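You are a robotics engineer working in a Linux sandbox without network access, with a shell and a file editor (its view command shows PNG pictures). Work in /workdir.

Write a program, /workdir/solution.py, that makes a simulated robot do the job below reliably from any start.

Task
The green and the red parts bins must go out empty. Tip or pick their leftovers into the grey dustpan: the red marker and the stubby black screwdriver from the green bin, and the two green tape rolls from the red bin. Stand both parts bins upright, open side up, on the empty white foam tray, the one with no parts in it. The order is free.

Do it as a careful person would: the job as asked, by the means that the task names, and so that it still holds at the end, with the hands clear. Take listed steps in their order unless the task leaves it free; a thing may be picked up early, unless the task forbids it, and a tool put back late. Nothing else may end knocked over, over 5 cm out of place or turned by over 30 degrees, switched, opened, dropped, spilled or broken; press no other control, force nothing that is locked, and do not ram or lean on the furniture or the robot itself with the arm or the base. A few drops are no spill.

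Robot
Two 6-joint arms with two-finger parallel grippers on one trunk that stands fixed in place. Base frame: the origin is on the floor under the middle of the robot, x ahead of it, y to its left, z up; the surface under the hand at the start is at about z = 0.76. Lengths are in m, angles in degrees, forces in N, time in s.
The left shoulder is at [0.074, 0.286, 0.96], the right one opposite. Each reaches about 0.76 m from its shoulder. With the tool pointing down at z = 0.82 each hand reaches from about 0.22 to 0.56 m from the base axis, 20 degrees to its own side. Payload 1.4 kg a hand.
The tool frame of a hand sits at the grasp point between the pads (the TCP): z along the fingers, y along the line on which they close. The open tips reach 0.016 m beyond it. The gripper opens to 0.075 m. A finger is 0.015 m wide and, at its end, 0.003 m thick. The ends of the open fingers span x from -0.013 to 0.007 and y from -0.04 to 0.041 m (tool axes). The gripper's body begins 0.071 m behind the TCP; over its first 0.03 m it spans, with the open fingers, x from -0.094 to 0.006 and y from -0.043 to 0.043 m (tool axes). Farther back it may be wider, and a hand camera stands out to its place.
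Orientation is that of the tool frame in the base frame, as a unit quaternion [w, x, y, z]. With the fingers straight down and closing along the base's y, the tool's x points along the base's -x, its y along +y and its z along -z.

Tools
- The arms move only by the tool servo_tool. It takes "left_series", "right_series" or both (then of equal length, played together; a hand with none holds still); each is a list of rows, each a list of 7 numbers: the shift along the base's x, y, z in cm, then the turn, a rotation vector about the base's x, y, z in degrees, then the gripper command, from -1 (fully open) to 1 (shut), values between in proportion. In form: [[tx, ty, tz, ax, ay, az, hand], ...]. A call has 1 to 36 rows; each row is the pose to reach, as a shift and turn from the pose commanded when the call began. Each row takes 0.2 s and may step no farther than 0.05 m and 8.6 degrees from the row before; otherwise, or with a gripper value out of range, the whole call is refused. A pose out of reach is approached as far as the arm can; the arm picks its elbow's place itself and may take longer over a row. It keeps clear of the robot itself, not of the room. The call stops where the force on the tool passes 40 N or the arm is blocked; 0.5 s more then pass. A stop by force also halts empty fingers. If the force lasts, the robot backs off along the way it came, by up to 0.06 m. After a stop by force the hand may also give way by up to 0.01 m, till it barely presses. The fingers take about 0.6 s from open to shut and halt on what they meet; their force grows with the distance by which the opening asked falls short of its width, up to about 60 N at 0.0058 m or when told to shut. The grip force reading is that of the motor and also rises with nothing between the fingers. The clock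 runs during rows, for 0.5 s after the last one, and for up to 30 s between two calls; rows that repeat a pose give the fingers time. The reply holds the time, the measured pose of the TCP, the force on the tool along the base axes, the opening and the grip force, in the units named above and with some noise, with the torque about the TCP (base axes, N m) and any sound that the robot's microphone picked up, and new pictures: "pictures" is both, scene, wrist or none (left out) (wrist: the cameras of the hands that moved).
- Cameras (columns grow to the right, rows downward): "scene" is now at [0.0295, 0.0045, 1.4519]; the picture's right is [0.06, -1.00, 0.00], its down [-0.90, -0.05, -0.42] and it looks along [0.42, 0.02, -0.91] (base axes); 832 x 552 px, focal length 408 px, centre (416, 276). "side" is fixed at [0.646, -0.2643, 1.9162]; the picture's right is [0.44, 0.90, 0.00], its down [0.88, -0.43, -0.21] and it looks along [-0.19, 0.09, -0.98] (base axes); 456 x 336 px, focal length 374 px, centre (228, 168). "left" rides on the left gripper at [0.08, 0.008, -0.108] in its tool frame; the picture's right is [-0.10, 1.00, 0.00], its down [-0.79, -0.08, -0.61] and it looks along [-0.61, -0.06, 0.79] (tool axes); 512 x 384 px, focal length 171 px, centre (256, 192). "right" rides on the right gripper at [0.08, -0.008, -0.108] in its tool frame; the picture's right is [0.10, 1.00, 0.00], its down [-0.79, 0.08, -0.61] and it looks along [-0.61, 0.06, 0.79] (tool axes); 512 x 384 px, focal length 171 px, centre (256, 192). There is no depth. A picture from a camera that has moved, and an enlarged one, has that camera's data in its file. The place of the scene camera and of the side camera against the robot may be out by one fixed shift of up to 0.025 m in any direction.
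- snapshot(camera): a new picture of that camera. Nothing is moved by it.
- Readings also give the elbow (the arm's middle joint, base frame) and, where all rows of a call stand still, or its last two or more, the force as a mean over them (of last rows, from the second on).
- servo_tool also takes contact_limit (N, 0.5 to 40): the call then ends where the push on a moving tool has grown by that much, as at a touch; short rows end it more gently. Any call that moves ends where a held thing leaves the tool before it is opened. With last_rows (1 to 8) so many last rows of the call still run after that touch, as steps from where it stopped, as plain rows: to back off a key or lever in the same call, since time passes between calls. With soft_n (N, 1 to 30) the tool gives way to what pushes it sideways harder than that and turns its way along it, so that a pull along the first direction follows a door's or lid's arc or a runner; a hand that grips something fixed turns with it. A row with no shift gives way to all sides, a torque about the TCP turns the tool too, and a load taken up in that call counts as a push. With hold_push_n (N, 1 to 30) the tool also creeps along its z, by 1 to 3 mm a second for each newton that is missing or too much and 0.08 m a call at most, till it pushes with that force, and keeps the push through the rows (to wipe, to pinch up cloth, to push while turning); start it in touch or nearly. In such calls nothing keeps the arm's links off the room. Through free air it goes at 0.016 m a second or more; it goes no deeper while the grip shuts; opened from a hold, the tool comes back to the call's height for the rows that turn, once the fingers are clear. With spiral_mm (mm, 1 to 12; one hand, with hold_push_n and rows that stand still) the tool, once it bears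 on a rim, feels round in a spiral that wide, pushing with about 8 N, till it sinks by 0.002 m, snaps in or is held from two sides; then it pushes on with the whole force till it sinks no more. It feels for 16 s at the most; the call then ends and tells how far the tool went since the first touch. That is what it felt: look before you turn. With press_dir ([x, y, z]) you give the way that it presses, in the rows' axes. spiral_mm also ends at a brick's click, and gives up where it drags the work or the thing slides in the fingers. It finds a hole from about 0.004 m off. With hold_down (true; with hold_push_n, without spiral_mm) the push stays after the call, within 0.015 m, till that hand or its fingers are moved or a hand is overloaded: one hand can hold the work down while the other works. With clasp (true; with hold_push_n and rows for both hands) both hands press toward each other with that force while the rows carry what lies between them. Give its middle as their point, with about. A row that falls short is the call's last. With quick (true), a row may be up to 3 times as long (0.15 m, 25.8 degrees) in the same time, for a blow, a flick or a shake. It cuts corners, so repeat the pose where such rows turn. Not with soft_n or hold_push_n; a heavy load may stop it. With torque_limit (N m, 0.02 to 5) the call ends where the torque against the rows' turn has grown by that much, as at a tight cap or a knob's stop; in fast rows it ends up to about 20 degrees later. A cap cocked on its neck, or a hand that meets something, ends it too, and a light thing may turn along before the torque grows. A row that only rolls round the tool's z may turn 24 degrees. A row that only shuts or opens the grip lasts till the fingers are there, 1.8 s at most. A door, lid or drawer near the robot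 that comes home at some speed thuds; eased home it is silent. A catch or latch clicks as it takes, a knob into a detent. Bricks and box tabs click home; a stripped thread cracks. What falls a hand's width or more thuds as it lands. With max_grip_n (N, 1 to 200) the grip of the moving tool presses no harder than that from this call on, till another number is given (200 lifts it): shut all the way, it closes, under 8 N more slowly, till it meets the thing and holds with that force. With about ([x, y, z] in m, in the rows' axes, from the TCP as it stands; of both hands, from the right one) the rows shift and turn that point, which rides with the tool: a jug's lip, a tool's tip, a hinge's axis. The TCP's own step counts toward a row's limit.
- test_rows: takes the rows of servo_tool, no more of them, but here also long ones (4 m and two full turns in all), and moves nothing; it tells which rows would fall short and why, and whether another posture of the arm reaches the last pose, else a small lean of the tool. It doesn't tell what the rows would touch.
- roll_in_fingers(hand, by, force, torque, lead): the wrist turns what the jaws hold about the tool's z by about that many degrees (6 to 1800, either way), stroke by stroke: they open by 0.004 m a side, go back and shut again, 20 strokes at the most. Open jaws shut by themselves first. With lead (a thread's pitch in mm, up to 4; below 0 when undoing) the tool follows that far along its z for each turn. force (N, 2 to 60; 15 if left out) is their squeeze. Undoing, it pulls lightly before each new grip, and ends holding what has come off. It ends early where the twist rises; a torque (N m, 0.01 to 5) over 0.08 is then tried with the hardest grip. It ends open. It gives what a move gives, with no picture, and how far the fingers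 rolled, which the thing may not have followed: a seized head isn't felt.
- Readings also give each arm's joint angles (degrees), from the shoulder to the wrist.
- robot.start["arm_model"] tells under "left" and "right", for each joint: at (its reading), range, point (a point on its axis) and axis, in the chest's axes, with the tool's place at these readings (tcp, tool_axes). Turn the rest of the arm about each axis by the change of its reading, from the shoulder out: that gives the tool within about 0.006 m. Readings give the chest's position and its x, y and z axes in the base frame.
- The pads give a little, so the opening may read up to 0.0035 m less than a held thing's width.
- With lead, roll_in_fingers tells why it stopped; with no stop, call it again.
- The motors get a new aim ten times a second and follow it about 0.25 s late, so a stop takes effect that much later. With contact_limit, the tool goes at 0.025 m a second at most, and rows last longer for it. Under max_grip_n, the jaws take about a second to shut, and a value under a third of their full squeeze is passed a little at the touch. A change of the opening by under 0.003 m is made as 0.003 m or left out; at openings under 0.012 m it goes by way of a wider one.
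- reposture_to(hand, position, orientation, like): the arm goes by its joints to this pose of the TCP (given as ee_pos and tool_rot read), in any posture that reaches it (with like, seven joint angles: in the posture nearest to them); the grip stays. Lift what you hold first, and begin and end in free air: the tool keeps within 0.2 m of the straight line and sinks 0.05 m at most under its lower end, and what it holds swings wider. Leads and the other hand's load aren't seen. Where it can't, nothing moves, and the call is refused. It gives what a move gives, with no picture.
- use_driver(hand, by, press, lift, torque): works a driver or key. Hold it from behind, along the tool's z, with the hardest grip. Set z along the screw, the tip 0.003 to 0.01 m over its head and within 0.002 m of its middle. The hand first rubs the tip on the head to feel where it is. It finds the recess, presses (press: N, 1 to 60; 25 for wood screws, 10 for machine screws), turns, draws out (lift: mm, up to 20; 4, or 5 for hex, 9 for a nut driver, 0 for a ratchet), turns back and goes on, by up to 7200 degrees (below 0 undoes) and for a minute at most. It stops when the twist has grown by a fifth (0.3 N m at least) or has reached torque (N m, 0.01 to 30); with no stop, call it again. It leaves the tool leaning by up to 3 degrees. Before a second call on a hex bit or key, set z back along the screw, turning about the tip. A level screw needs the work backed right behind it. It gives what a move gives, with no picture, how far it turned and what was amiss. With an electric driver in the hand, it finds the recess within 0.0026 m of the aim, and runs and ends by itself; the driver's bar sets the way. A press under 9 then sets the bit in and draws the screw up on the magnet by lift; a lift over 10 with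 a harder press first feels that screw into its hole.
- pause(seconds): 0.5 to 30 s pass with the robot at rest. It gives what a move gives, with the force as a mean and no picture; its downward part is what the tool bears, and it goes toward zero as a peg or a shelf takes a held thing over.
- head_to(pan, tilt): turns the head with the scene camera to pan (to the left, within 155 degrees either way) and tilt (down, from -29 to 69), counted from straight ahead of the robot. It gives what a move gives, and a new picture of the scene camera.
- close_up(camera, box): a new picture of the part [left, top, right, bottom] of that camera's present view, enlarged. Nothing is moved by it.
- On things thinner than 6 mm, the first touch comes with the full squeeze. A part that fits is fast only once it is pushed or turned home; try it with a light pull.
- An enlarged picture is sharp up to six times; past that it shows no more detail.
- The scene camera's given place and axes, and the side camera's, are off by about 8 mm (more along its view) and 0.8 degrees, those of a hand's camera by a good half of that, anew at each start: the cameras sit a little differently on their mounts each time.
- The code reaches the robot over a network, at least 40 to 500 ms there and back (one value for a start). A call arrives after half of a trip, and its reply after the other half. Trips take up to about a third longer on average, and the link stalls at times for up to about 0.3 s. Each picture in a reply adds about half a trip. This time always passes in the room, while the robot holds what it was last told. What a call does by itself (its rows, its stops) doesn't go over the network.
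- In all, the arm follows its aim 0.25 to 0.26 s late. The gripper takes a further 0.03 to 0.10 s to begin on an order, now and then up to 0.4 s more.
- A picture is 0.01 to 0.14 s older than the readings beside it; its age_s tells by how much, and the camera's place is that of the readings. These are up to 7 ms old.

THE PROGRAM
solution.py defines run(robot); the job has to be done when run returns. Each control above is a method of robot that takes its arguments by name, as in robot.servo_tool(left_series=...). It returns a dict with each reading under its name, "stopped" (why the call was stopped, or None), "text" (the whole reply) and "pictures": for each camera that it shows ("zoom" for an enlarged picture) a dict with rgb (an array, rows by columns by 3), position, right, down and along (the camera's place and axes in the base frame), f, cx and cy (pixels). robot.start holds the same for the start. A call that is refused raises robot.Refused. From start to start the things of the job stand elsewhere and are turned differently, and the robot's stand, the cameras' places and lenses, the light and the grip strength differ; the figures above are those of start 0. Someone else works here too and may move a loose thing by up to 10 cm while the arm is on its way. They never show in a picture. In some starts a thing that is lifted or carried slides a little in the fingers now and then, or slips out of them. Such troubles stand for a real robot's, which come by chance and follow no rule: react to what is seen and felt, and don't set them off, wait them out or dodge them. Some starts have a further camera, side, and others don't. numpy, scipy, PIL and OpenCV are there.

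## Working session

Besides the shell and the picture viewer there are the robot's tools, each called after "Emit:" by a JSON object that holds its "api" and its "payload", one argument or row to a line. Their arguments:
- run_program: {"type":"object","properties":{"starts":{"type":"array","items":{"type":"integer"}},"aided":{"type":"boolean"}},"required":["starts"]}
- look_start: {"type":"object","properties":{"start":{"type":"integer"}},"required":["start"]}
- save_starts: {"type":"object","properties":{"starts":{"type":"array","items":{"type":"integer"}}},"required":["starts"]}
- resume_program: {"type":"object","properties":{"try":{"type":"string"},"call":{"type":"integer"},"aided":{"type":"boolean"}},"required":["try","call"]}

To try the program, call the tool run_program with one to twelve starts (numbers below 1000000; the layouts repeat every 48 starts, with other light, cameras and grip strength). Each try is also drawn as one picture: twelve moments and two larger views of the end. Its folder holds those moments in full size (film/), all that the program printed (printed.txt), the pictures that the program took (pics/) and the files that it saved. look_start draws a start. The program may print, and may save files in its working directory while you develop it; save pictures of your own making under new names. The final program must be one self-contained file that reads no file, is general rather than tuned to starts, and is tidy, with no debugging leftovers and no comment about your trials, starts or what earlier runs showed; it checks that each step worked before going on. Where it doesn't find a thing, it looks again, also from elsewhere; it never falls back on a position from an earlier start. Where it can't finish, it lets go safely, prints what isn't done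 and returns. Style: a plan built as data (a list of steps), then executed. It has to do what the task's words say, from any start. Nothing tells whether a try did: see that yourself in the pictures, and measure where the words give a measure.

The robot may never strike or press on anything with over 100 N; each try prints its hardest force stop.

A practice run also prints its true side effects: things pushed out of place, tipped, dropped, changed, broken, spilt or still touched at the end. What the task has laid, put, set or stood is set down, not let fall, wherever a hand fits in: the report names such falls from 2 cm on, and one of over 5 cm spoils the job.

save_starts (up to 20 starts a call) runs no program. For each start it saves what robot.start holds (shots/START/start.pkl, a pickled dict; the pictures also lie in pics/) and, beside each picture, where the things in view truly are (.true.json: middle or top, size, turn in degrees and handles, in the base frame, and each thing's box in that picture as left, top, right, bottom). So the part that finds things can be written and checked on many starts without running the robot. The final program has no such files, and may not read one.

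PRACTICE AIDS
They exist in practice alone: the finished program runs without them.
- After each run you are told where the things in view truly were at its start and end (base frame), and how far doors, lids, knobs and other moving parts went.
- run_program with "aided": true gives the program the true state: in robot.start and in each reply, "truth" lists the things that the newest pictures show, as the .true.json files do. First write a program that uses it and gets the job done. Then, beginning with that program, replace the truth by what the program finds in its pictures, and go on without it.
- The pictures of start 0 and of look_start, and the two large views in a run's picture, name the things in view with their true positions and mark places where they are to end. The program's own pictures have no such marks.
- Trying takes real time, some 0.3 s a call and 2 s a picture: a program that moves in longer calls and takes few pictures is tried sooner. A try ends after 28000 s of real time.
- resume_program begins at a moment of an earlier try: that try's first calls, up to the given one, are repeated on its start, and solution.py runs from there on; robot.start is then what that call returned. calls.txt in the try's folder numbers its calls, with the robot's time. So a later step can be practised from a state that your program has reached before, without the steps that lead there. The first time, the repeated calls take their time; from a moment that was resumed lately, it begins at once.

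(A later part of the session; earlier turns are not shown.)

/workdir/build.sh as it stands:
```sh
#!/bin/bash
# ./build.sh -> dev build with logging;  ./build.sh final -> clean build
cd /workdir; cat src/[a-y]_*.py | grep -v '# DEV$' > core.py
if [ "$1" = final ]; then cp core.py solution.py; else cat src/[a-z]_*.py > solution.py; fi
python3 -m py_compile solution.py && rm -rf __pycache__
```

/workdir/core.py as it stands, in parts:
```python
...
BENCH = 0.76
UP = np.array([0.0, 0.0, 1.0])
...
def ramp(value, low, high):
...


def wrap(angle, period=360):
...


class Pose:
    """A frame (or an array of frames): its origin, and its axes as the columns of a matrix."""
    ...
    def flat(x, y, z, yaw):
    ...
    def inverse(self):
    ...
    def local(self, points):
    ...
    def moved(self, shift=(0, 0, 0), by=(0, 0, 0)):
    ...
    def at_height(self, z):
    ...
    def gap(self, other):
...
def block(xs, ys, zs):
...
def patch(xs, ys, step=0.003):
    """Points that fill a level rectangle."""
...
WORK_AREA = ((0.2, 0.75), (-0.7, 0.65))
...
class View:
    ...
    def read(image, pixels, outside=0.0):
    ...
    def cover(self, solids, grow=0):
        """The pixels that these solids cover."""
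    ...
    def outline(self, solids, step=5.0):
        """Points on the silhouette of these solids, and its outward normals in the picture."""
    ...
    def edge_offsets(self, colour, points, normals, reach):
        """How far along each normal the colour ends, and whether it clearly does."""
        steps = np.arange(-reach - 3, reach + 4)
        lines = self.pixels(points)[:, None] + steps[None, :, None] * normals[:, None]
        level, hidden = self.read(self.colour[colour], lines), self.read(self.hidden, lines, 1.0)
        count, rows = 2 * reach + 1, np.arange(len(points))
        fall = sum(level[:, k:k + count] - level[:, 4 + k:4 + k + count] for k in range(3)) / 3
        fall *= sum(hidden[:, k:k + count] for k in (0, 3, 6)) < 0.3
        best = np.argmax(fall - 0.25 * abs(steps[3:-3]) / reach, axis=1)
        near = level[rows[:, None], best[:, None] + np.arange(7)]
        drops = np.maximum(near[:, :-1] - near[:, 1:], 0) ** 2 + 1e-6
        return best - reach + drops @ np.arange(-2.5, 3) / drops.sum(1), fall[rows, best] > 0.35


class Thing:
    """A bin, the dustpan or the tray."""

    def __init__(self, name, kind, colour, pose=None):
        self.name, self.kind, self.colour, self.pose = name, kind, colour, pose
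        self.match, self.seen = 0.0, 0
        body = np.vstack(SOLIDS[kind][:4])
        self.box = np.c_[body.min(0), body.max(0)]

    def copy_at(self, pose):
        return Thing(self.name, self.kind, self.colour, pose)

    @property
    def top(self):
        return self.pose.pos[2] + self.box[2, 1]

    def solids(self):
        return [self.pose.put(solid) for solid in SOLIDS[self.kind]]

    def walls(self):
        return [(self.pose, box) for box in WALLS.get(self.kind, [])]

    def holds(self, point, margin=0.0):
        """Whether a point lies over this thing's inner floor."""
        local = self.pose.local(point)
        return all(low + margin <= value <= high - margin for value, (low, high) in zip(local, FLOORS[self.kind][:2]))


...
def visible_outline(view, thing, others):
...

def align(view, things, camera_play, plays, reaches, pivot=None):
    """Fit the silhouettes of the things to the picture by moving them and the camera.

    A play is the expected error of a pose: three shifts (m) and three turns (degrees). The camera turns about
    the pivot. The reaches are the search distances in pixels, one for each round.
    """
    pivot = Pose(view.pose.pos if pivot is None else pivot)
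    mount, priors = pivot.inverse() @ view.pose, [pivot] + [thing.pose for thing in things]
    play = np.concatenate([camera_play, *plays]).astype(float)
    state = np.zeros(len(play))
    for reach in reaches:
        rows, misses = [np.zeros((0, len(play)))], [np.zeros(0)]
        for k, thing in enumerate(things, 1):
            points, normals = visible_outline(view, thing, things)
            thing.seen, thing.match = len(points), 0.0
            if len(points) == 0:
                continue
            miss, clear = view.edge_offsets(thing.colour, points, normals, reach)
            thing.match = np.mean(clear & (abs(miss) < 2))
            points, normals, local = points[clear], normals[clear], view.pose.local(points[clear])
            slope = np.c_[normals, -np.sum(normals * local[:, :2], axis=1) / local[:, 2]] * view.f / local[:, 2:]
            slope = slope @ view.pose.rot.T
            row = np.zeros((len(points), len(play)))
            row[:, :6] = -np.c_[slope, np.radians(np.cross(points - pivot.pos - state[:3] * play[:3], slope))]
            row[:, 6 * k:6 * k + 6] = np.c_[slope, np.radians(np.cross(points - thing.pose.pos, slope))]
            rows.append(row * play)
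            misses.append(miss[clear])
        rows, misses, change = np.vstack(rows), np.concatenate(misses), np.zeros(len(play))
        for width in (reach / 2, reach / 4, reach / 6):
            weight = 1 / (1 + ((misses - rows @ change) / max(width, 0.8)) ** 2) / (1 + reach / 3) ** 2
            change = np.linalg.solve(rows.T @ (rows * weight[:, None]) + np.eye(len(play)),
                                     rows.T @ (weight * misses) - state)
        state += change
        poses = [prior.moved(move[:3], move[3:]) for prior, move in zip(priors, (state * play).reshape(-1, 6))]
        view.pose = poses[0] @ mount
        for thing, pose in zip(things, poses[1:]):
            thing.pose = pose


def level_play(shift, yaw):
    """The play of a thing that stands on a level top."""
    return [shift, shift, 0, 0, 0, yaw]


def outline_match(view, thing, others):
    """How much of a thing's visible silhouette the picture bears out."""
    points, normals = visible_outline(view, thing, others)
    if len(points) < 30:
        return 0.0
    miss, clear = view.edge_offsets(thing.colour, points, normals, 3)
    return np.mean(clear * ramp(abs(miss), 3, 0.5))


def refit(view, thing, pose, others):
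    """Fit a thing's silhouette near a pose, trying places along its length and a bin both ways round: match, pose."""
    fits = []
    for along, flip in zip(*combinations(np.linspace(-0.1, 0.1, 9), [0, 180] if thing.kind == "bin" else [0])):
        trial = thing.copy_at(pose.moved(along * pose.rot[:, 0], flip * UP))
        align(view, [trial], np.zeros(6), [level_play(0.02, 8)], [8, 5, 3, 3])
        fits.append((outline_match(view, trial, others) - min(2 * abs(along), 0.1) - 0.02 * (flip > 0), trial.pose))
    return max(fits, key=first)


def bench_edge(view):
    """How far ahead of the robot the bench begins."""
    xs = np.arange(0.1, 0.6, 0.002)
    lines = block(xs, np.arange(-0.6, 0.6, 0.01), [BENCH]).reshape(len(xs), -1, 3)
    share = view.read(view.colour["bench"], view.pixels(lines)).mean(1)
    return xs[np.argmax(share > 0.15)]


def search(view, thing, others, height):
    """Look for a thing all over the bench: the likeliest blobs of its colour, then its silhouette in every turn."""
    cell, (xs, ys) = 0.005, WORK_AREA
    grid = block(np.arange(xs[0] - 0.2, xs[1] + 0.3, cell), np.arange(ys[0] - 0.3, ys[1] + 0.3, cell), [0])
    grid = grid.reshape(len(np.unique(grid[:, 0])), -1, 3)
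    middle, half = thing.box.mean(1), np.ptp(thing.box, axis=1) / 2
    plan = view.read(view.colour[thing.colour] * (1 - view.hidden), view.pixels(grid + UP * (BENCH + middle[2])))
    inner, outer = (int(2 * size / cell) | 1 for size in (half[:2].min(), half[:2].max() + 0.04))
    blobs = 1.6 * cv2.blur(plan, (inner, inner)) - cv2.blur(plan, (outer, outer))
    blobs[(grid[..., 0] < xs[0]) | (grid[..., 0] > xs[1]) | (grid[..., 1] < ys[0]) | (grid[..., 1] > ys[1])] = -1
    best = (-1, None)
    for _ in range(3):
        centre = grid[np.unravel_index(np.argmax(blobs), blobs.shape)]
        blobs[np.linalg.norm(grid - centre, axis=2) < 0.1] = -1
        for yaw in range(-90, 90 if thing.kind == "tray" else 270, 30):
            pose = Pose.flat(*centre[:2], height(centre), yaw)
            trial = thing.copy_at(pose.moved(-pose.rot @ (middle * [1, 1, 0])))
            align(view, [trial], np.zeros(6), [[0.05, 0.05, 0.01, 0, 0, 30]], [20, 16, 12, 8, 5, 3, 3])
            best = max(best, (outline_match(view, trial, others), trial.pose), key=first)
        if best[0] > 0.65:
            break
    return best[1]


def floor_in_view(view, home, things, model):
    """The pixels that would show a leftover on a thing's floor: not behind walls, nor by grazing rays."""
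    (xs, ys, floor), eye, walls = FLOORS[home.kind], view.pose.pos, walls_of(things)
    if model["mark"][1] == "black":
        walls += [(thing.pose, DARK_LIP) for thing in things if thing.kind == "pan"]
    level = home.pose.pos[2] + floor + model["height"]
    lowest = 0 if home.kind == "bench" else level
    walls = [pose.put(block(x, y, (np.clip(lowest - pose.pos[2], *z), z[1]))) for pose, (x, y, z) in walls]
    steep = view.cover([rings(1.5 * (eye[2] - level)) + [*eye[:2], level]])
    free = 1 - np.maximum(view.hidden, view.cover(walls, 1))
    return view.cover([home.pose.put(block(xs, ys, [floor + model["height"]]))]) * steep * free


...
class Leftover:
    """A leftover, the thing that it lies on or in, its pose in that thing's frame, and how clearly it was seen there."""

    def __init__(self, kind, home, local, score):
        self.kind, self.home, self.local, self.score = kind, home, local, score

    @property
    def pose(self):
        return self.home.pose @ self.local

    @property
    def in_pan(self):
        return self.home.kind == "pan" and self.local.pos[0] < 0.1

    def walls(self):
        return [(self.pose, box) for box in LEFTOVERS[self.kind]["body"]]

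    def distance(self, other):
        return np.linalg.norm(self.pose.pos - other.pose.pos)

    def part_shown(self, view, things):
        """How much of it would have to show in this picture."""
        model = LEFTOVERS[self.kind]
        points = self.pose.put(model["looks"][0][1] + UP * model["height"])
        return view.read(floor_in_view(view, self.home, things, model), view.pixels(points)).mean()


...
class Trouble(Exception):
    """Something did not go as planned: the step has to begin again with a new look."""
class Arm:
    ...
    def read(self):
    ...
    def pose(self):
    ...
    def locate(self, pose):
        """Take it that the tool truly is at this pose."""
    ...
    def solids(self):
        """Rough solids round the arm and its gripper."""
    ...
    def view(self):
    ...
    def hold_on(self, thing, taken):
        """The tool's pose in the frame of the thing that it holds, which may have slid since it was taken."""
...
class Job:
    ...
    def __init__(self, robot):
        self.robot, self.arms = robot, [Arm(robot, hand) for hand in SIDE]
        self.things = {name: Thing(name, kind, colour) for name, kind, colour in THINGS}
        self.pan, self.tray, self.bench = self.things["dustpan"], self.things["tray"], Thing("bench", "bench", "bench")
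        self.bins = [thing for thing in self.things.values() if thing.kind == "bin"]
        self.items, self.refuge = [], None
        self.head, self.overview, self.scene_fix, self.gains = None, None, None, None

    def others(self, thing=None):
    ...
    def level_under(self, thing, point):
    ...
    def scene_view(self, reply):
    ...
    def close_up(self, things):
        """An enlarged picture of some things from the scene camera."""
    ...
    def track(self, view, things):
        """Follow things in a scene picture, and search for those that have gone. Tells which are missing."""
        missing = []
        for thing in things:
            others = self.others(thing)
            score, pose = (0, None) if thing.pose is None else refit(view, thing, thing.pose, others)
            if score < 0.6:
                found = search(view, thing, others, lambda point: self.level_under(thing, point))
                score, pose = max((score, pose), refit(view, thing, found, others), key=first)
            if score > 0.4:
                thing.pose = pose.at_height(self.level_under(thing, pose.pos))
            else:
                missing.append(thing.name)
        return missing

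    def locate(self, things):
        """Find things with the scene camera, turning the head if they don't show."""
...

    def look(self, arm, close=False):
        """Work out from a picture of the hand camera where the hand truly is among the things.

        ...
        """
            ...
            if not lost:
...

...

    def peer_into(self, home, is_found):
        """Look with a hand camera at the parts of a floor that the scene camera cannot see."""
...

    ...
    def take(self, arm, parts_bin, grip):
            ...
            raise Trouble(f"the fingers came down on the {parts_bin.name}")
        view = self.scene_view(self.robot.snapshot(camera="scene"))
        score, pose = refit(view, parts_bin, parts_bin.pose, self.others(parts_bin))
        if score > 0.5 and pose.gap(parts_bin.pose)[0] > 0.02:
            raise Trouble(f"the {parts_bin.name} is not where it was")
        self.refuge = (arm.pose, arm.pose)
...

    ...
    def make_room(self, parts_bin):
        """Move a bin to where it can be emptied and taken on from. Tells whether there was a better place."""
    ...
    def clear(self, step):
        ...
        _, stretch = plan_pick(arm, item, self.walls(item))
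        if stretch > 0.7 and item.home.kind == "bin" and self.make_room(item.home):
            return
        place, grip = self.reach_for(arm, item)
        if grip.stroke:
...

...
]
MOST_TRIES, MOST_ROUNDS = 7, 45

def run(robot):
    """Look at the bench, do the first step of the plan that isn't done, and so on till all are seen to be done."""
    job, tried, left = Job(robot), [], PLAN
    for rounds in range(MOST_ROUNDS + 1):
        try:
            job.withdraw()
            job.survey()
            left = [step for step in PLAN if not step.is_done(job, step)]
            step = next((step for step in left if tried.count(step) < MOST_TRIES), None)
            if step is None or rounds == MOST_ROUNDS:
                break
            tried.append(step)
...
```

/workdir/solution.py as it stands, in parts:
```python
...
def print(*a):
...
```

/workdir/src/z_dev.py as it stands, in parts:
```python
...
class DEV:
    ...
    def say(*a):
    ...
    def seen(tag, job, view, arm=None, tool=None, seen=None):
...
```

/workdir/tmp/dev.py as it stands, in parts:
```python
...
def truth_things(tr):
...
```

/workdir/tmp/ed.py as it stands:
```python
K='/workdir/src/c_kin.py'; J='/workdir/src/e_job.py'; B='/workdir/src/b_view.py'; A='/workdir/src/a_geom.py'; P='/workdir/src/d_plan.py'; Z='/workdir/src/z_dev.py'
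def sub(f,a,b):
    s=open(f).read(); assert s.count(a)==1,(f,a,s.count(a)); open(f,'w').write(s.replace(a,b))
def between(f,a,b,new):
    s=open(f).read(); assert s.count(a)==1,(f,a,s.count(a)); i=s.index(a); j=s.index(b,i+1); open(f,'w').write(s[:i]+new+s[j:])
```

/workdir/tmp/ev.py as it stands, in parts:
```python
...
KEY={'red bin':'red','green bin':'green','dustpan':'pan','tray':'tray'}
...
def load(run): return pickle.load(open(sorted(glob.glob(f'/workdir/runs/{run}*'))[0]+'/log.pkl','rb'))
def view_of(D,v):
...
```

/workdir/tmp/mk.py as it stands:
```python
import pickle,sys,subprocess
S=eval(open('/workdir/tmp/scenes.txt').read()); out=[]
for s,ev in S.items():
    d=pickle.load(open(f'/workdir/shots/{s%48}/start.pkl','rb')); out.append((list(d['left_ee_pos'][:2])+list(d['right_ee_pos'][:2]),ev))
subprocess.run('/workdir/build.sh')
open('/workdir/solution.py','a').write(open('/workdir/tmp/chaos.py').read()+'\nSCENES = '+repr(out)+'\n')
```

View /workdir/tmp/a.png

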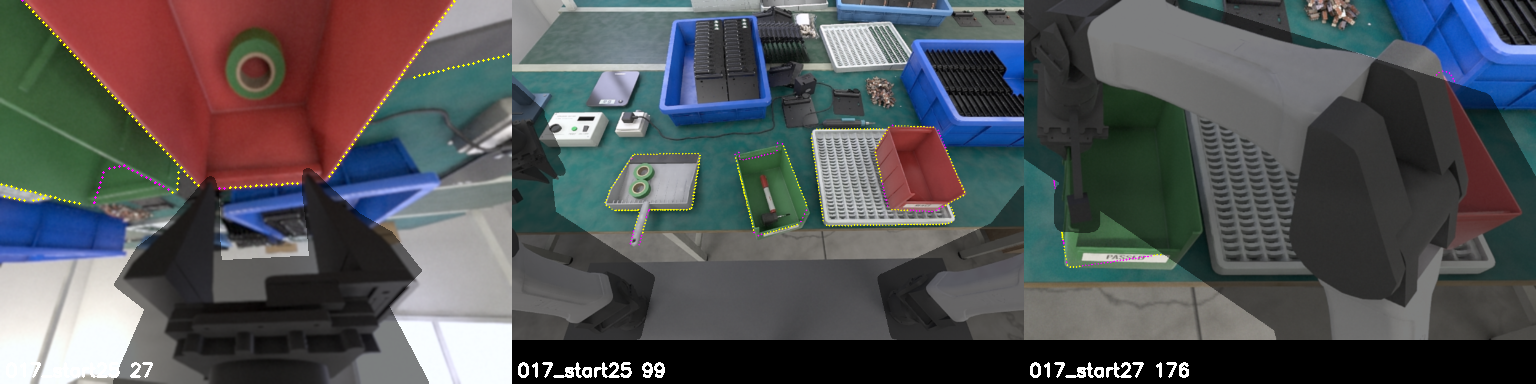

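```bash
cd /workdir/tmp && grep -c "flip" ../runs/017_start25/solution.py; cat > tk.py <<'E'
from ev import *
import core, time, collections
rng=np.random.default_rng(0)
class J(Job):
    def __init__(s,T): s.things=T; s.tray=T['tray']
res=collections.Counter(); t0=time.time(); n=0
runs=sorted(glob.glob('/workdir/runs/017_*'))+sorted(glob.glob('/workdir/runs/018_start[136]*'))
for run in runs:
    if run.endswith('start15'): continue
    D=load(run.split('/')[-1]); S=[v for v in D['views'] if v['tag']=='survey']
    for v in S[::3]+S[-1:]:
        V,T,x=view_of(D,v); TT=truth_things(x['truth']); j=J(T)
        for name,t in T.items():
            if KEY[name] not in TT: continue
            true=TT[KEY[name]].pose; old=t.pose
            for mode in ('same','move'):
                a=rng.uniform(0,6.3); d=rng.uniform(.02,.1)
                t.pose=old if mode=='same' else old.moved([d*np.cos(a),d*np.sin(a),0],[0,0,rng.uniform(-20,20)])
                miss=j.track(V,[t]); n+=1
                e=np.linalg.norm((t.pose.pos-true.pos)[:2]); ey=abs(wrap(t.pose.yaw-true.yaw,180 if name=='tray' else 360))
                ok=not miss and e<.022 and ey<5
                res[mode,ok]+=1
                if not ok: print(run[-11:],v['call'],name,mode,miss,round(e,3),round(ey),round(outline_match(V,t,j.others(t)),2))
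            t.pose=old
print(res,(time.time()-t0)/n)
E
python3 tk.py
```

```text
0
017_start17 84 tray same [] 0.024 0 0.85
017_start17 84 tray move [] 0.024 0 0.85
017_start17 192 tray move [] 0.046 0 0.55
017_start18 158 dustpan move [] 0.656 0 0.69
017_start20 103 tray move [] 0.054 0 0.83
017_start20 103 dustpan move [] 0.817 90 0.75
017_start20 181 tray move [] 0.036 0 0.61
017_start20 181 green bin move [] 0.041 179 0.62
017_start23 81 tray move [] 0.029 0 0.62
017_start23 163 red bin move [] 0.022 0 0.31
017_start25 74 tray move [] 0.07 1 0.7
017_start25 151 dustpan move [] 0.706 91 0.68
017_start27 196 tray move [] 0.057 0 0.5
/017_start4 145 tray move [] 0.079 0 0.64
/017_start4 202 tray move [] 0.135 0 0.63
018_start13 3 dustpan same [] 0.023 0 0.88
018_start13 3 dustpan move [] 0.023 0 0.88
018_start13 78 dustpan same [] 0.023 0 0.88
018_start13 78 dustpan move [] 0.023 0 0.88
018_start13 165 dustpan same [] 0.024 0 0.89
018_start13 165 dustpan move [] 0.023 0 0.89
018_start13 226 tray move [] 0.164 0 0.64
018_start13 226 green bin same [] 0.022 1 0.91
018_start13 226 dustpan same [] 0.024 0 0.89
018_start13 226 dustpan move [] 0.023 0 0.89
018_start13 254 dustpan same [] 0.024 0 0.89
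018_start13 254 dustpan move [] 0.023 0 0.89
018_start16 148 red bin move [] 0.028 1 0.2
018_start16 148 dustpan move [] 0.706 91 0.69
018_start16 202 red bin move [] 0.028 1 0.2
018_start16 202 dustpan move [] 0.706 91 0.67
018_start16 229 red bin move [] 0.028 1 0.2
018_start16 275 tray move [] 0.134 1 0.56
018_start16 275 red bin move [] 0.027 1 0.16
018_start16 275 green bin same [] 0.073 88 0.35
018_start16 275 green bin move [] 0.073 88 0.35
018_start16 281 red bin move [] 0.027 1 0.16
018_start16 281 green bin same [] 0.073 88 0.35
018_start16 281 green bin move [] 0.073 88 0.35
018_start16 287 tray move [] 0.134 1 0.56
018_start16 287 red bin move [] 0.027 1 0.16
018_start16 287 green bin same [] 0.072 88 0.4
018_start16 287 green bin move [] 0.072 88 0.4
018_start16 287 tray move [] 0.134 1 0.56
018_start16 287 red bin move [] 0.027 1 0.16
018_start16 287 green bin same [] 0.072 88 0.4
018_start16 287 green bin move [] 0.072 88 0.4
018_start18 298 dustpan move [] 0.574 90 0.45
018_start18 336 tray move [] 0.199 0 0.76
/018_start3 145 dustpan move [] 0.661 1 0.68
/018_start3 272 tray move [] 0.199 0 0.52
Counter({('same', np.True_): 232, ('move', np.True_): 203, ('move', np.False_): 40, ('same', np.False_): 11}) 0.23091699704221247
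```

```bash
cd /workdir/tmp && cat > e1.py <<'E'
from ed import *
between(B,'def outline_match(','def bench_edge(','''def outline_match(view, thing, others):
    """How much of a thing's visible silhouette the picture bears out."""
    points, normals = visible_outline(view, thing, others)
    return view.agreement(thing.colour, points, normals) if len(points) > 30 else 0.0


def refit(view, thing, pose, others, turns):
    """Fit a thing's silhouette within a hand's width of a pose, starting from these turns of it: match, pose."""
    shifts = patch((-0.12, 0.12), (-0.12, 0.12), 0.008)
    around = [solid for other in others if other.pose.pos[2] > pose.pos[2] - 0.01 for solid in other.solids()]
    free = 1 - np.maximum(view.hidden, view.cover(around))
    layers, starts, fits = cv2.blur(np.dstack([view.colour[thing.colour] * free, free]), (5, 5)), [], []
    for yaw in turns:
        trial = thing.copy_at(pose.moved(by=yaw * UP))
        points, normals = view.outline(trial.solids())
        pixels = view.pixels(points + shifts[:, None])
        inner, outer = (view.read(layers, pixels + side * normals) for side in (-4, 4))
        contrast = np.sum(inner[..., 0] * outer[..., 1] - outer[..., 0] * inner[..., 1], axis=1)
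        starts.append((contrast.max(), trial.pose.moved(shifts[np.argmax(contrast)])))
    for start in [pose] + [start for _, start in sorted(starts, key=first)[-4:]]:
        trial = thing.copy_at(start)
        align(view, [trial], np.zeros(6), [[0.02, 0.02, 0.005, 0, 0, 8]], [8, 5, 3, 3])
        distance, angle = trial.pose.gap(pose)
        fits.append((outline_match(view, trial, others) - min(distance + angle / 6000, 0.05), trial.pose))
    return max(fits, key=first)


''')
between(B,'def search(','def floor_in_view(','''def search(view, thing, others, height):
    """Look for a thing all over the bench, fitting its silhouette to the likeliest blobs of its colour: match, pose."""
    cell, (xs, ys) = 0.005, WORK_AREA
    grid = block(np.arange(xs[0] - 0.2, xs[1] + 0.3, cell), np.arange(ys[0] - 0.3, ys[1] + 0.3, cell), [0])
    grid = grid.reshape(len(np.unique(grid[:, 0])), -1, 3)
    middle, half = thing.box.mean(1), np.ptp(thing.box, axis=1) / 2
    plan = view.read(view.colour[thing.colour] * (1 - view.hidden), view.pixels(grid + UP * (BENCH + middle[2])))
    inner, outer = (int(2 * size / cell) | 1 for size in (half[:2].min(), half[:2].max() + 0.04))
    blobs = 1.6 * cv2.blur(plan, (inner, inner)) - cv2.blur(plan, (outer, outer))
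    blobs[(grid[..., 0] < xs[0]) | (grid[..., 0] > xs[1]) | (grid[..., 1] < ys[0]) | (grid[..., 1] > ys[1])] = -1
    fits, turns = [], range(-90, 90 if thing.kind == "tray" else 270, 10)
    while len(fits) < 4 and not any(score > 0.7 for score, _ in fits):
        centre = grid[np.unravel_index(np.argmax(blobs), blobs.shape)]
        blobs[np.linalg.norm(grid - centre, axis=2) < 0.12] = -1
        fits.append(refit(view, thing, Pose.flat(*centre[:2], height(centre), 0), others, turns))
    return max(fits, key=first)


''')
sub(B,'''        return best - reach + drops @ np.arange(-2.5, 3) / drops.sum(1), fall[rows, best] > 0.35
''','''        return best - reach + drops @ np.arange(-2.5, 3) / drops.sum(1), fall[rows, best] > 0.35

    def agreement(self, colour, points, normals):
        """The share of an outline along which the colour ends, less the share past which it goes on."""
        miss, clear = self.edge_offsets(colour, points, normals, 3)
        beyond = self.pixels(points) + 6 * normals
        spill = self.read(self.colour[colour], beyond) * (1 - self.read(self.hidden, beyond))
        return np.mean(np.where(clear, ramp(abs(miss), 3.5, 1), -spill))
''')
sub(B,'''            thing.match = np.mean(clear & (abs(miss) < 2))
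''','''            thing.match = view.agreement(thing.colour, points, normals) if reach == reaches[-1] else 0.0
''')
sub(B,'''        self.match, self.seen = 0.0, 0
''','''        self.match, self.seen = 0.0, 0
        self.turns = [flip + yaw for flip in ((0, 180) if kind == "bin" else (0,)) for yaw in range(-30, 31, 10)]
''')
sub(B,'''    """A leftover, the thing that it lies on or in, its pose in that thing's frame, and how clearly it was seen there."""''',
 '''    """A leftover, the thing that it lies on or in, its pose in that thing's frame, and how clearly it was seen."""''')
sub(J,'''refit(view, thing, thing.pose, others)
            if score < 0.6:
                found = search(view, thing, others, lambda point: self.level_under(thing, point))
                score, pose = max((score, pose), refit(view, thing, found, others), key=first)
''','''refit(view, thing, thing.pose, others, thing.turns)
            if score < 0.55:
                found = search(view, thing, others, lambda point: self.level_under(thing, point))
                score, pose = max((score, pose), found, key=first)
''')
E
python3 e1.py && cd .. && ./build.sh && cd tmp && sed -i 's/e<.022/e<.027/' tk.py && python3 tk.py
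```

```text
Counter({('same', np.True_): 243, ('move', np.True_): 243}) 0.12943249033311757
```

```bash
cd /workdir/tmp && cat > e2.py <<'E'
from ed import *
between(B,'''
    def agreement(''','''

class Thing''','')
sub(B,'''            thing.match = view.agreement(thing.colour, points, normals) if reach == reaches[-1] else 0.0
''','')
sub(B,'''            thing.seen, thing.match = len(points), 0.0
            if len(points) == 0:''','''            if len(points) == 0:''')
between(B,'def outline_match(','def refit(','')
sub(B,'''def align(view''','''def judge(view, thing, others):
    """Note how much of a thing's silhouette shows, and the share along which its colour ends instead of going on."""
    points, normals = visible_outline(view, thing, others)
    thing.seen, thing.match = len(points), 0.0
    if thing.seen > 30:
        miss, clear = view.edge_offsets(thing.colour, points, normals, 3)
        beyond = view.pixels(points) + 6 * normals
        spill = view.read(view.colour[thing.colour], beyond) * (1 - view.read(view.hidden, beyond))
        thing.match = np.mean(np.where(clear, ramp(abs(miss), 3.5, 1), -spill))


def align(view''')
sub(B,'''            thing.pose = pose


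def level_play''','''            thing.pose = pose
    for thing in things:
        judge(view, thing, things)


def level_play''')
sub(B,'''        distance, angle = trial.pose.gap(pose)
        fits.append((outline_match(view, trial, others) - min(distance + angle / 6000, 0.05), trial.pose))''','''        judge(view, trial, others)
        distance, angle = trial.pose.gap(pose)
        fits.append((trial.match - min(distance + angle / 6000, 0.05), trial.pose))''')
between(J,'    def look(self','    def peer_into(','''    def recheck(self, things):
        """Follow things with the scene camera while an arm is at work. Tells those that have been moved."""
        view, moved = self.scene_view(self.robot.snapshot(camera="scene")), []
        for thing in things:
            score, pose = refit(view, thing, thing.pose, self.others(thing), thing.turns)
            distance, angle = pose.gap(thing.pose)
            DEV.say("   recheck", thing.name, round(score, 2), round(distance, 3), round(angle))  # DEV
            if score > 0.5 and (distance > 0.018 or angle > 8):
                thing.pose = pose.at_height(self.level_under(thing, pose.pos))
                moved.append(thing)
        return moved

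    def look(self, arm, close=False):
        """Work out from a picture of the hand camera where the hand truly is among the things.

        From close by the walls glare, so there a poor fit is left unused instead of being taken for a change.
        """
        view, tool, things = arm.view(), arm.pose, self.others()
        for least in (0.65, 0.3):
            priors = [thing.pose for thing in things]
            align(view, things, arm.doubt, [level_play(0.002, 0.5)] * len(things), [30, 24, 18, 12, 8, 5], tool.pos)
            align(view, things, arm.doubt / 3, [level_play(0.003, 1)] * len(things), [8, 5, 3, 3, 3], tool.pos)
            DEV.seen("look", self, view, arm, tool, view.pose @ arm.mount.inverse())  # DEV
            doubtful = [thing for thing in things if thing.seen > 40 and thing.match < least]
            if not doubtful:
                arm.locate(view.pose @ arm.mount.inverse())
                return view
            view.pose = tool @ arm.mount
            for thing, pose in zip(things, priors):
                thing.pose = pose
            if close:
                return view
            if self.recheck(things) and not arm.loaded:
                break
        raise Trouble("the things are not where they were")

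    def watch(self, arm, parts_bin, taken, lifted):
        """See how a bin hangs in the fingers and where it truly is. Tells the tool's pose in its frame."""
        held = arm.hold_on(parts_bin, taken) if lifted else taken
        parts_bin.pose, things = arm.pose @ held.inverse(), self.others()
        play = [0.015, 0.015, 0.006, 4, 4, 4] if lifted else level_play(0.015, 4)
        plays = [play if thing is parts_bin else level_play(0.004, 1) for thing in things]
        view = self.close_up([parts_bin, self.tray])
        align(view, things, np.zeros(6), plays, [36, 28, 20, 14, 8, 5, 3, 3])
        DEV.seen("watch", self, view, arm, arm.pose, parts_bin.pose @ held)  # DEV
        if not arm.loaded or (parts_bin.seen > 40 and parts_bin.match < 0.2):
            raise Trouble(f"the {parts_bin.name} is not in the hand as it was")
        arm.locate(parts_bin.pose @ held)
        doubtful = [thing for thing in self.others(parts_bin) if thing.seen > 60 and thing.match < 0.55]
        if doubtful:
            self.recheck(doubtful)
        return held

''')
between(J,'''        view = self.scene_view(self.robot.snapshot(camera="scene"))
        score, pose = refit(view, parts_bin''','''            raise Trouble(f"the {parts_bin.name} is not where it was")''','''        if self.recheck([parts_bin]):
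''')
sub(J,'''        self.items, self.refuge = [], None
''','''        self.items, self.refuge, self.made_room = [], None, set()
''')
sub(J,'''        if stretch > 0.7 and item.home.kind == "bin" and self.make_room(item.home):
            return
''','''        if stretch > (10 if step in self.made_room else 0.7) and item.home.kind == "bin" and self.make_room(item.home):
            self.made_room.add(step)
            return
''')
sub(J,'''MOST_TRIES, MOST_ROUNDS = 7, 45''','''TRIES_IN_A_ROW, MOST_TRIES, MOST_ROUNDS = 5, 10, 50''')
sub(J,'''            step = next((step for step in left if tried.count(step) < MOST_TRIES), None)
            if step is None or rounds == MOST_ROUNDS:
''','''            step = min(left, key=lambda step: tried.count(step) // TRIES_IN_A_ROW, default=None)
            if step is None or tried.count(step) == MOST_TRIES or rounds == MOST_ROUNDS:
''')
sub(J,'''    """Look at the bench, do the first step of the plan that isn't done, and so on till all are seen to be done."""
''','''    """Look at the bench, do the first step of the plan that isn't done, and so on till all are seen to be done.

    A step that keeps failing waits till the others have had their turn, as they may clear its way.
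    """
''')
E
python3 e2.py && cd .. && ./build.sh && cd tmp && sed -i 's/,round(outline_match(V,t,j.others(t)),2))/)/' tk.py && python3 tk.py
cat > sp.py <<'E'
from ev import *
import collections
R=collections.defaultdict(list)
for run in sorted(glob.glob('/workdir/runs/01[378]_*')):
    if run.endswith('018_start15') or not glob.glob(run+'/log.pkl'): continue
    D=load(run.split('/')[-1])
    for v in D['views']:
        if v['tag'] not in('survey','look','watch','hold'): continue
        V,T,x=view_of(D,v)
        for t in T.values():
            judge(V,t,list(T.values()))
            if t.seen>40: R[v['tag'],t.name].append((t.match,run[-11:],v['call']))
for k in sorted(R):
    a=np.array([r[0] for r in R[k]])
    print(k,len(a),np.percentile(a,[0,2,10,50]),[f'{r[1]}:{r[2]}' for r in sorted(R[k])[:3]])
E
python3 sp.py
```

```text
Counter({('same', np.True_): 243, ('move', np.True_): 243}) 0.14841950479358312
('hold', 'green bin') 43 [0.365 0.421 0.548 0.733] ['017_start25:175', '017_start23:213', '017_start25:171']
('hold', 'red bin') 48 [0.315 0.399 0.612 0.825] ['017_start23:104', '017_start23:100', '017_start25:66']
('look', 'dustpan') 452 [-0.02   0.502  0.706  0.889] ['013_start29:152', '/018_start8:282', '018_start13:25']
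('look', 'green bin') 515 [-0.324  0.583  0.813  0.935] ['018_start13:169', '017_start25:27', '017_start25:123']
('look', 'red bin') 296 [0.185 0.548 0.85  0.953] ['013_start22:62', '013_start22:40', '013_start22:42']
('look', 'tray') 98 [0.374 0.658 0.77  0.964] ['013_start22:106', '/018_start8:251', '/018_start8:269']
('survey', 'dustpan') 271 [0.721 0.732 0.796 0.85 ] ['013_start29:3', '013_start29:60', '/018_start0:3']
('survey', 'green bin') 271 [0.202 0.214 0.766 0.941] ['018_start16:287', '018_start16:275', '018_start16:281']
('survey', 'red bin') 271 [0.574 0.602 0.674 0.819] ['013_start22:3', '013_start22:48', '013_start22:70']
('survey', 'tray') 271 [0.891 0.891 0.968 0.99 ] ['018_start16:275', '018_start16:277', '018_start16:279']
('watch', 'dustpan') 38 [0.637 0.66  0.783 0.982] ['013_start23:126', '/018_start8:156', '017_start23:130']
('watch', 'green bin') 199 [0.238 0.414 0.592 0.807] ['017_start27:176', '017_start25:89', '013_start25:224']
('watch', 'red bin') 170 [0.421 0.456 0.597 0.813] ['013_start29:105', '013_start27:124', '013_start29:108']
('watch', 'tray') 181 [0.69  0.763 0.861 0.973] ['013_start27:97', '013_start63:91', '013_start63:89']
```

```bash
cd /workdir/tmp && python3 cl.py 013_start29:152 013_start22:62 013_start22:40 013_start22:106 018_start8:282 018_start13:25; grep -h -E "^  \[(152)\] look" ../runs/013_start29/dev.txt;  grep -h -E "^  \[(62|40|106)\] look" ../runs/013_start22/dev.txt
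```

```text
  [152] look tra 1.00/28 gre 0.98/125 dus 0.45/51 d [ 4.6 -2.3  6.2] [ 1.2 -0.1 -0. ]
  [40] look red 0.61/56 gre 1.00/5 dus 0.95/191 d [-3.7  1.6  2. ] [ 0.7 -0.5  0.2]
  [62] look tra 1.00/6 red 0.60/42 dus 0.89/97 d [ 2.  -3.4 -0.1] [ 0.9 -0.6  0.8]
  [106] look tra 0.58/66 red 1.00/34 gre 0.94/134 dus 0.99/67 d [-0.5  0.3 -1.3] [ 0.2 -0.  -0.1]
```

View /workdir/tmp/a.png

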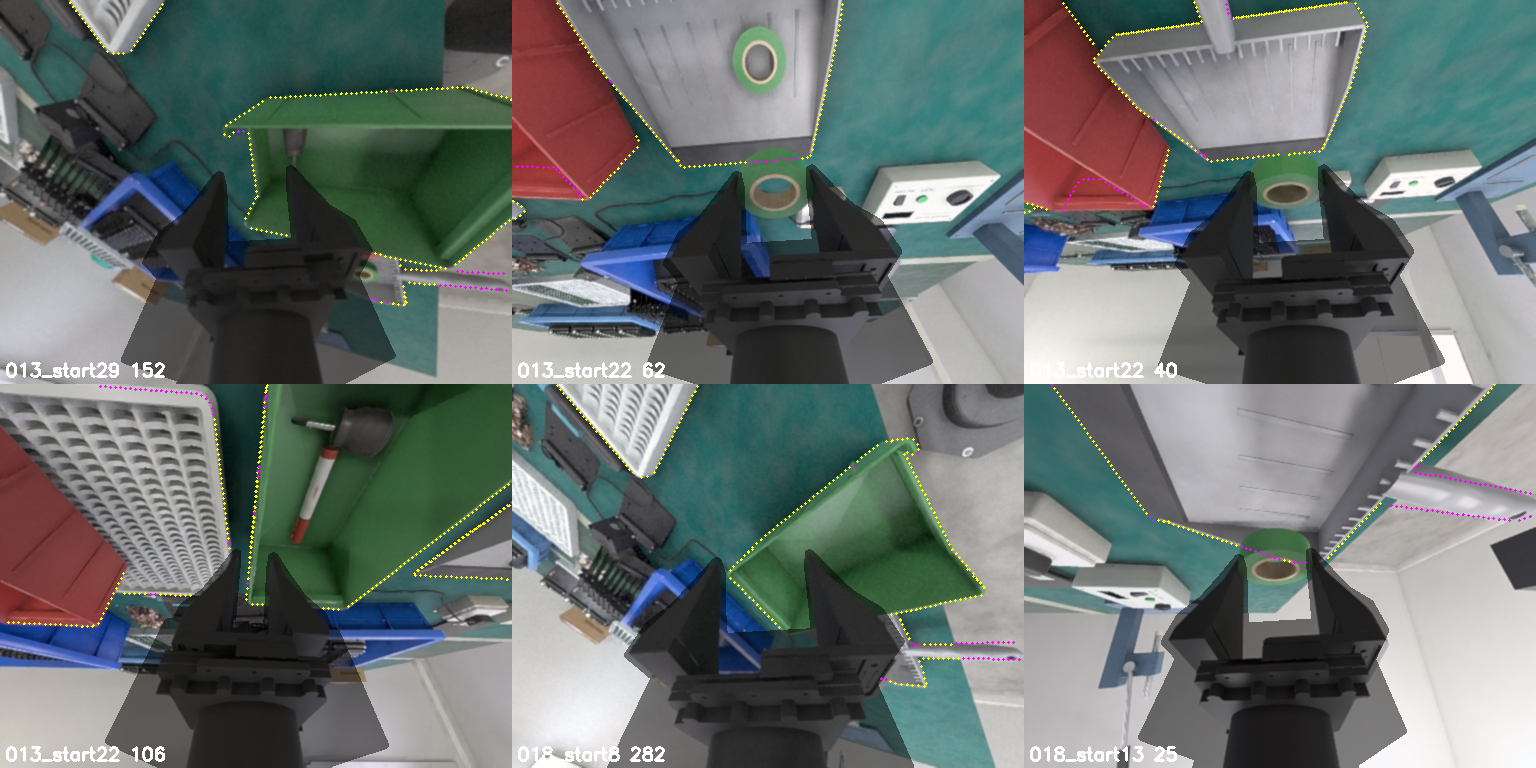

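```bash
cd /workdir/tmp && cat > e3.py <<'E'
from ed import *
between(B,'def judge(','def align(','''def judge(view, thing, others):
    """Note how much of the silhouette of a thing's body shows, and how well its colour ends there."""
    points, normals = visible_outline(view, thing, others)
    body = thing.pose.local(points)[:, 0] > thing.box[0, 0] - 0.002
    thing.seen, thing.match = body.sum(), 0.0
    if thing.seen > 30:
        miss, clear = view.edge_offsets(thing.colour, points, normals, 3)
        beyond = view.pixels(points) + 6 * normals
        spill = view.read(view.colour[thing.colour], beyond) * (1 - view.read(view.hidden, beyond))
        thing.match = np.mean(np.where(clear, ramp(abs(miss), 3.5, 1), -spill)[body])


''')
sub(J,'''        for least in (0.65, 0.3):
''','''        for rechecked in (False, True):
''')
sub(J,'''            doubtful = [thing for thing in things if thing.seen > 40 and thing.match < least]
            if not doubtful:
''','''            matches = [thing.match for thing in things if thing.seen > 40] or [1]
            if min(matches) > 0.62 or (rechecked and np.mean(matches) > 0.4):
''')
sub(J,'''            if self.recheck(things) and not arm.loaded:
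''','''            if rechecked or (self.recheck(things) and not arm.loaded):
''')
E
python3 e3.py && cd .. && ./build.sh && cd tmp && python3 tk.py && python3 sp.py
cat > gs.py <<'E'
from ev import *
import core, time, collections
class J(Job):
    def __init__(s,T): s.things=T; s.tray=T['tray']
res=collections.Counter(); t0=time.time(); n=0; done=set()
for run in sorted(glob.glob('/workdir/runs/0*_start*'))[::-1]:
    s=int(run.split('start')[-1])
    if s in done or not glob.glob(run+'/log.pkl'): continue
    try: D=load(run.split('/')[-1]); S=[v for v in D['views'] if v['tag']=='survey']; assert S[0]['call']<6
    except Exception as e: continue
    done.add(s)
    for v in (S[0],S[-1]):
        V,T,x=view_of(D,v); TT=truth_things(x['truth']); j=J(T)
        for t in T.values(): t.pose=None
        miss=j.track(V,T.values()); n+=1
        for name,t in T.items():
            if KEY[name] not in TT: continue
            if name in miss: print(s,v['call'],'missing',name); continue
            true=TT[KEY[name]].pose
            e=np.linalg.norm((t.pose.pos-true.pos)[:2]); ey=abs(wrap(t.pose.yaw-true.yaw,180 if name=='tray' else 360)); judge(V,t,j.others(t))
            ok=e<.027 and ey<5; res[ok]+=1
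            if not ok or t.match<.6: print(s,v['call'],name,round(e,3),round(ey),round(t.match,2))
print(res,(time.time()-t0)/n,sorted(done))
E
python3 gs.py
```

```text
Counter({('same', np.True_): 243, ('move', np.True_): 243}) 0.16345071596373256
('hold', 'green bin') 43 [0.365 0.421 0.548 0.733] ['017_start25:175', '017_start23:213', '017_start25:171']
('hold', 'red bin') 48 [0.315 0.399 0.612 0.825] ['017_start23:104', '017_start23:100', '017_start25:66']
('look', 'dustpan') 448 [0.564 0.726 0.824 0.925] ['013_start27:47', '013_start25:39', '/018_start8:378']
('look', 'green bin') 515 [-0.324  0.583  0.813  0.935] ['018_start13:169', '017_start25:27', '017_start25:123']
('look', 'red bin') 296 [0.185 0.548 0.85  0.953] ['013_start22:62', '013_start22:40', '013_start22:42']
('look', 'tray') 98 [0.374 0.658 0.77  0.964] ['013_start22:106', '/018_start8:251', '/018_start8:269']
('survey', 'dustpan') 271 [0.842 0.852 0.906 0.974] ['/018_start0:3', '013_start29:3', '/018_start0:19']
('survey', 'green bin') 271 [0.202 0.214 0.766 0.941] ['018_start16:287', '018_start16:275', '018_start16:281']
('survey', 'red bin') 271 [0.574 0.602 0.674 0.819] ['013_start22:3', '013_start22:48', '013_start22:70']
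('survey', 'tray') 271 [0.891 0.891 0.968 0.99 ] ['018_start16:275', '018_start16:277', '018_start16:279']
('watch', 'dustpan') 38 [0.637 0.66  0.783 0.984] ['013_start23:126', '/018_start8:156', '017_start23:130']
('watch', 'green bin') 199 [0.238 0.414 0.592 0.807] ['017_start27:176', '017_start25:89', '013_start25:224']
('watch', 'red bin') 170 [0.421 0.456 0.597 0.813] ['013_start29:105', '013_start27:124', '013_start29:108']
('watch', 'tray') 181 [0.69  0.763 0.861 0.973] ['013_start27:97', '013_start63:91', '013_start63:89']
8 401 missing tray
8 401 red bin 0.029 1 0.94
3 272 tray 0.396 0 0.51
18 336 tray 0.199 0 0.63
16 287 tray 0.377 1 0.51
16 287 red bin 0.031 1 0.86
16 287 green bin 0.025 0 0.53
15 226 missing tray
13 254 missing tray
0 308 red bin 0.012 1 0.5
4 202 missing tray
4 202 red bin 0.031 0 0.9
28 205 red bin 0.016 0 0.36
28 205 green bin 0.014 0 0.52
27 196 red bin 0.008 0 0.57
23 222 missing tray
23 222 red bin 0.028 0 0.81
20 215 missing tray
17 192 missing tray
63 205 tray 0.152 0 0.64
63 205 red bin 0.008 0 0.25
63 205 green bin 0.009 0 0.34
29 208 red bin 0.013 1 0.44
29 208 green bin 0.016 1 0.57
26 215 missing tray
24 194 tray 0.145 0 0.71
24 194 red bin 0.015 0 0.3
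24 194 green bin 0.015 0 0.31
22 199 missing tray
22 199 red bin 0.029 0 0.95
19 176 green bin 0.005 1 0.32
12 196 missing tray
12 196 red bin 0.027 1 0.87
9 175 red bin 0.001 0 0.52
7 218 missing tray
2 194 missing tray
2 194 red bin 0.028 0 0.96
10 241 missing tray
5 217 missing tray
11 179 red bin 0.026 2 0.21
1 207 missing tray
1 207 red bin 0.031 1 0.96
1 207 green bin 0.031 1 0.92
Counter({np.True_: 217, np.False_: 14}) 1.486648844134423 [0, 1, 2, 3, 4, 5, 6, 7, 8, 9, 10, 11, 12, 13, 14, 15, 16, 17, 18, 19, 20, 21, 22, 23, 24, 25, 26, 27, 28, 29, 63]
```

```bash
cd /workdir && python3 tmp/mk.py && tail -c 300 solution.py | head -c 200
```

```text
('tray', 'red bin', (0.03, -0.06), 0), ('pan', 'marker', (-0.05, 0.06), 12)]), ([0.2602, 0.085, 0.3225, -0.2266], [('fall', 'red bin', 0.04), ('falltray', 'green bin')]), ([0.2567, 0.0953, 0.2554, -0.
```

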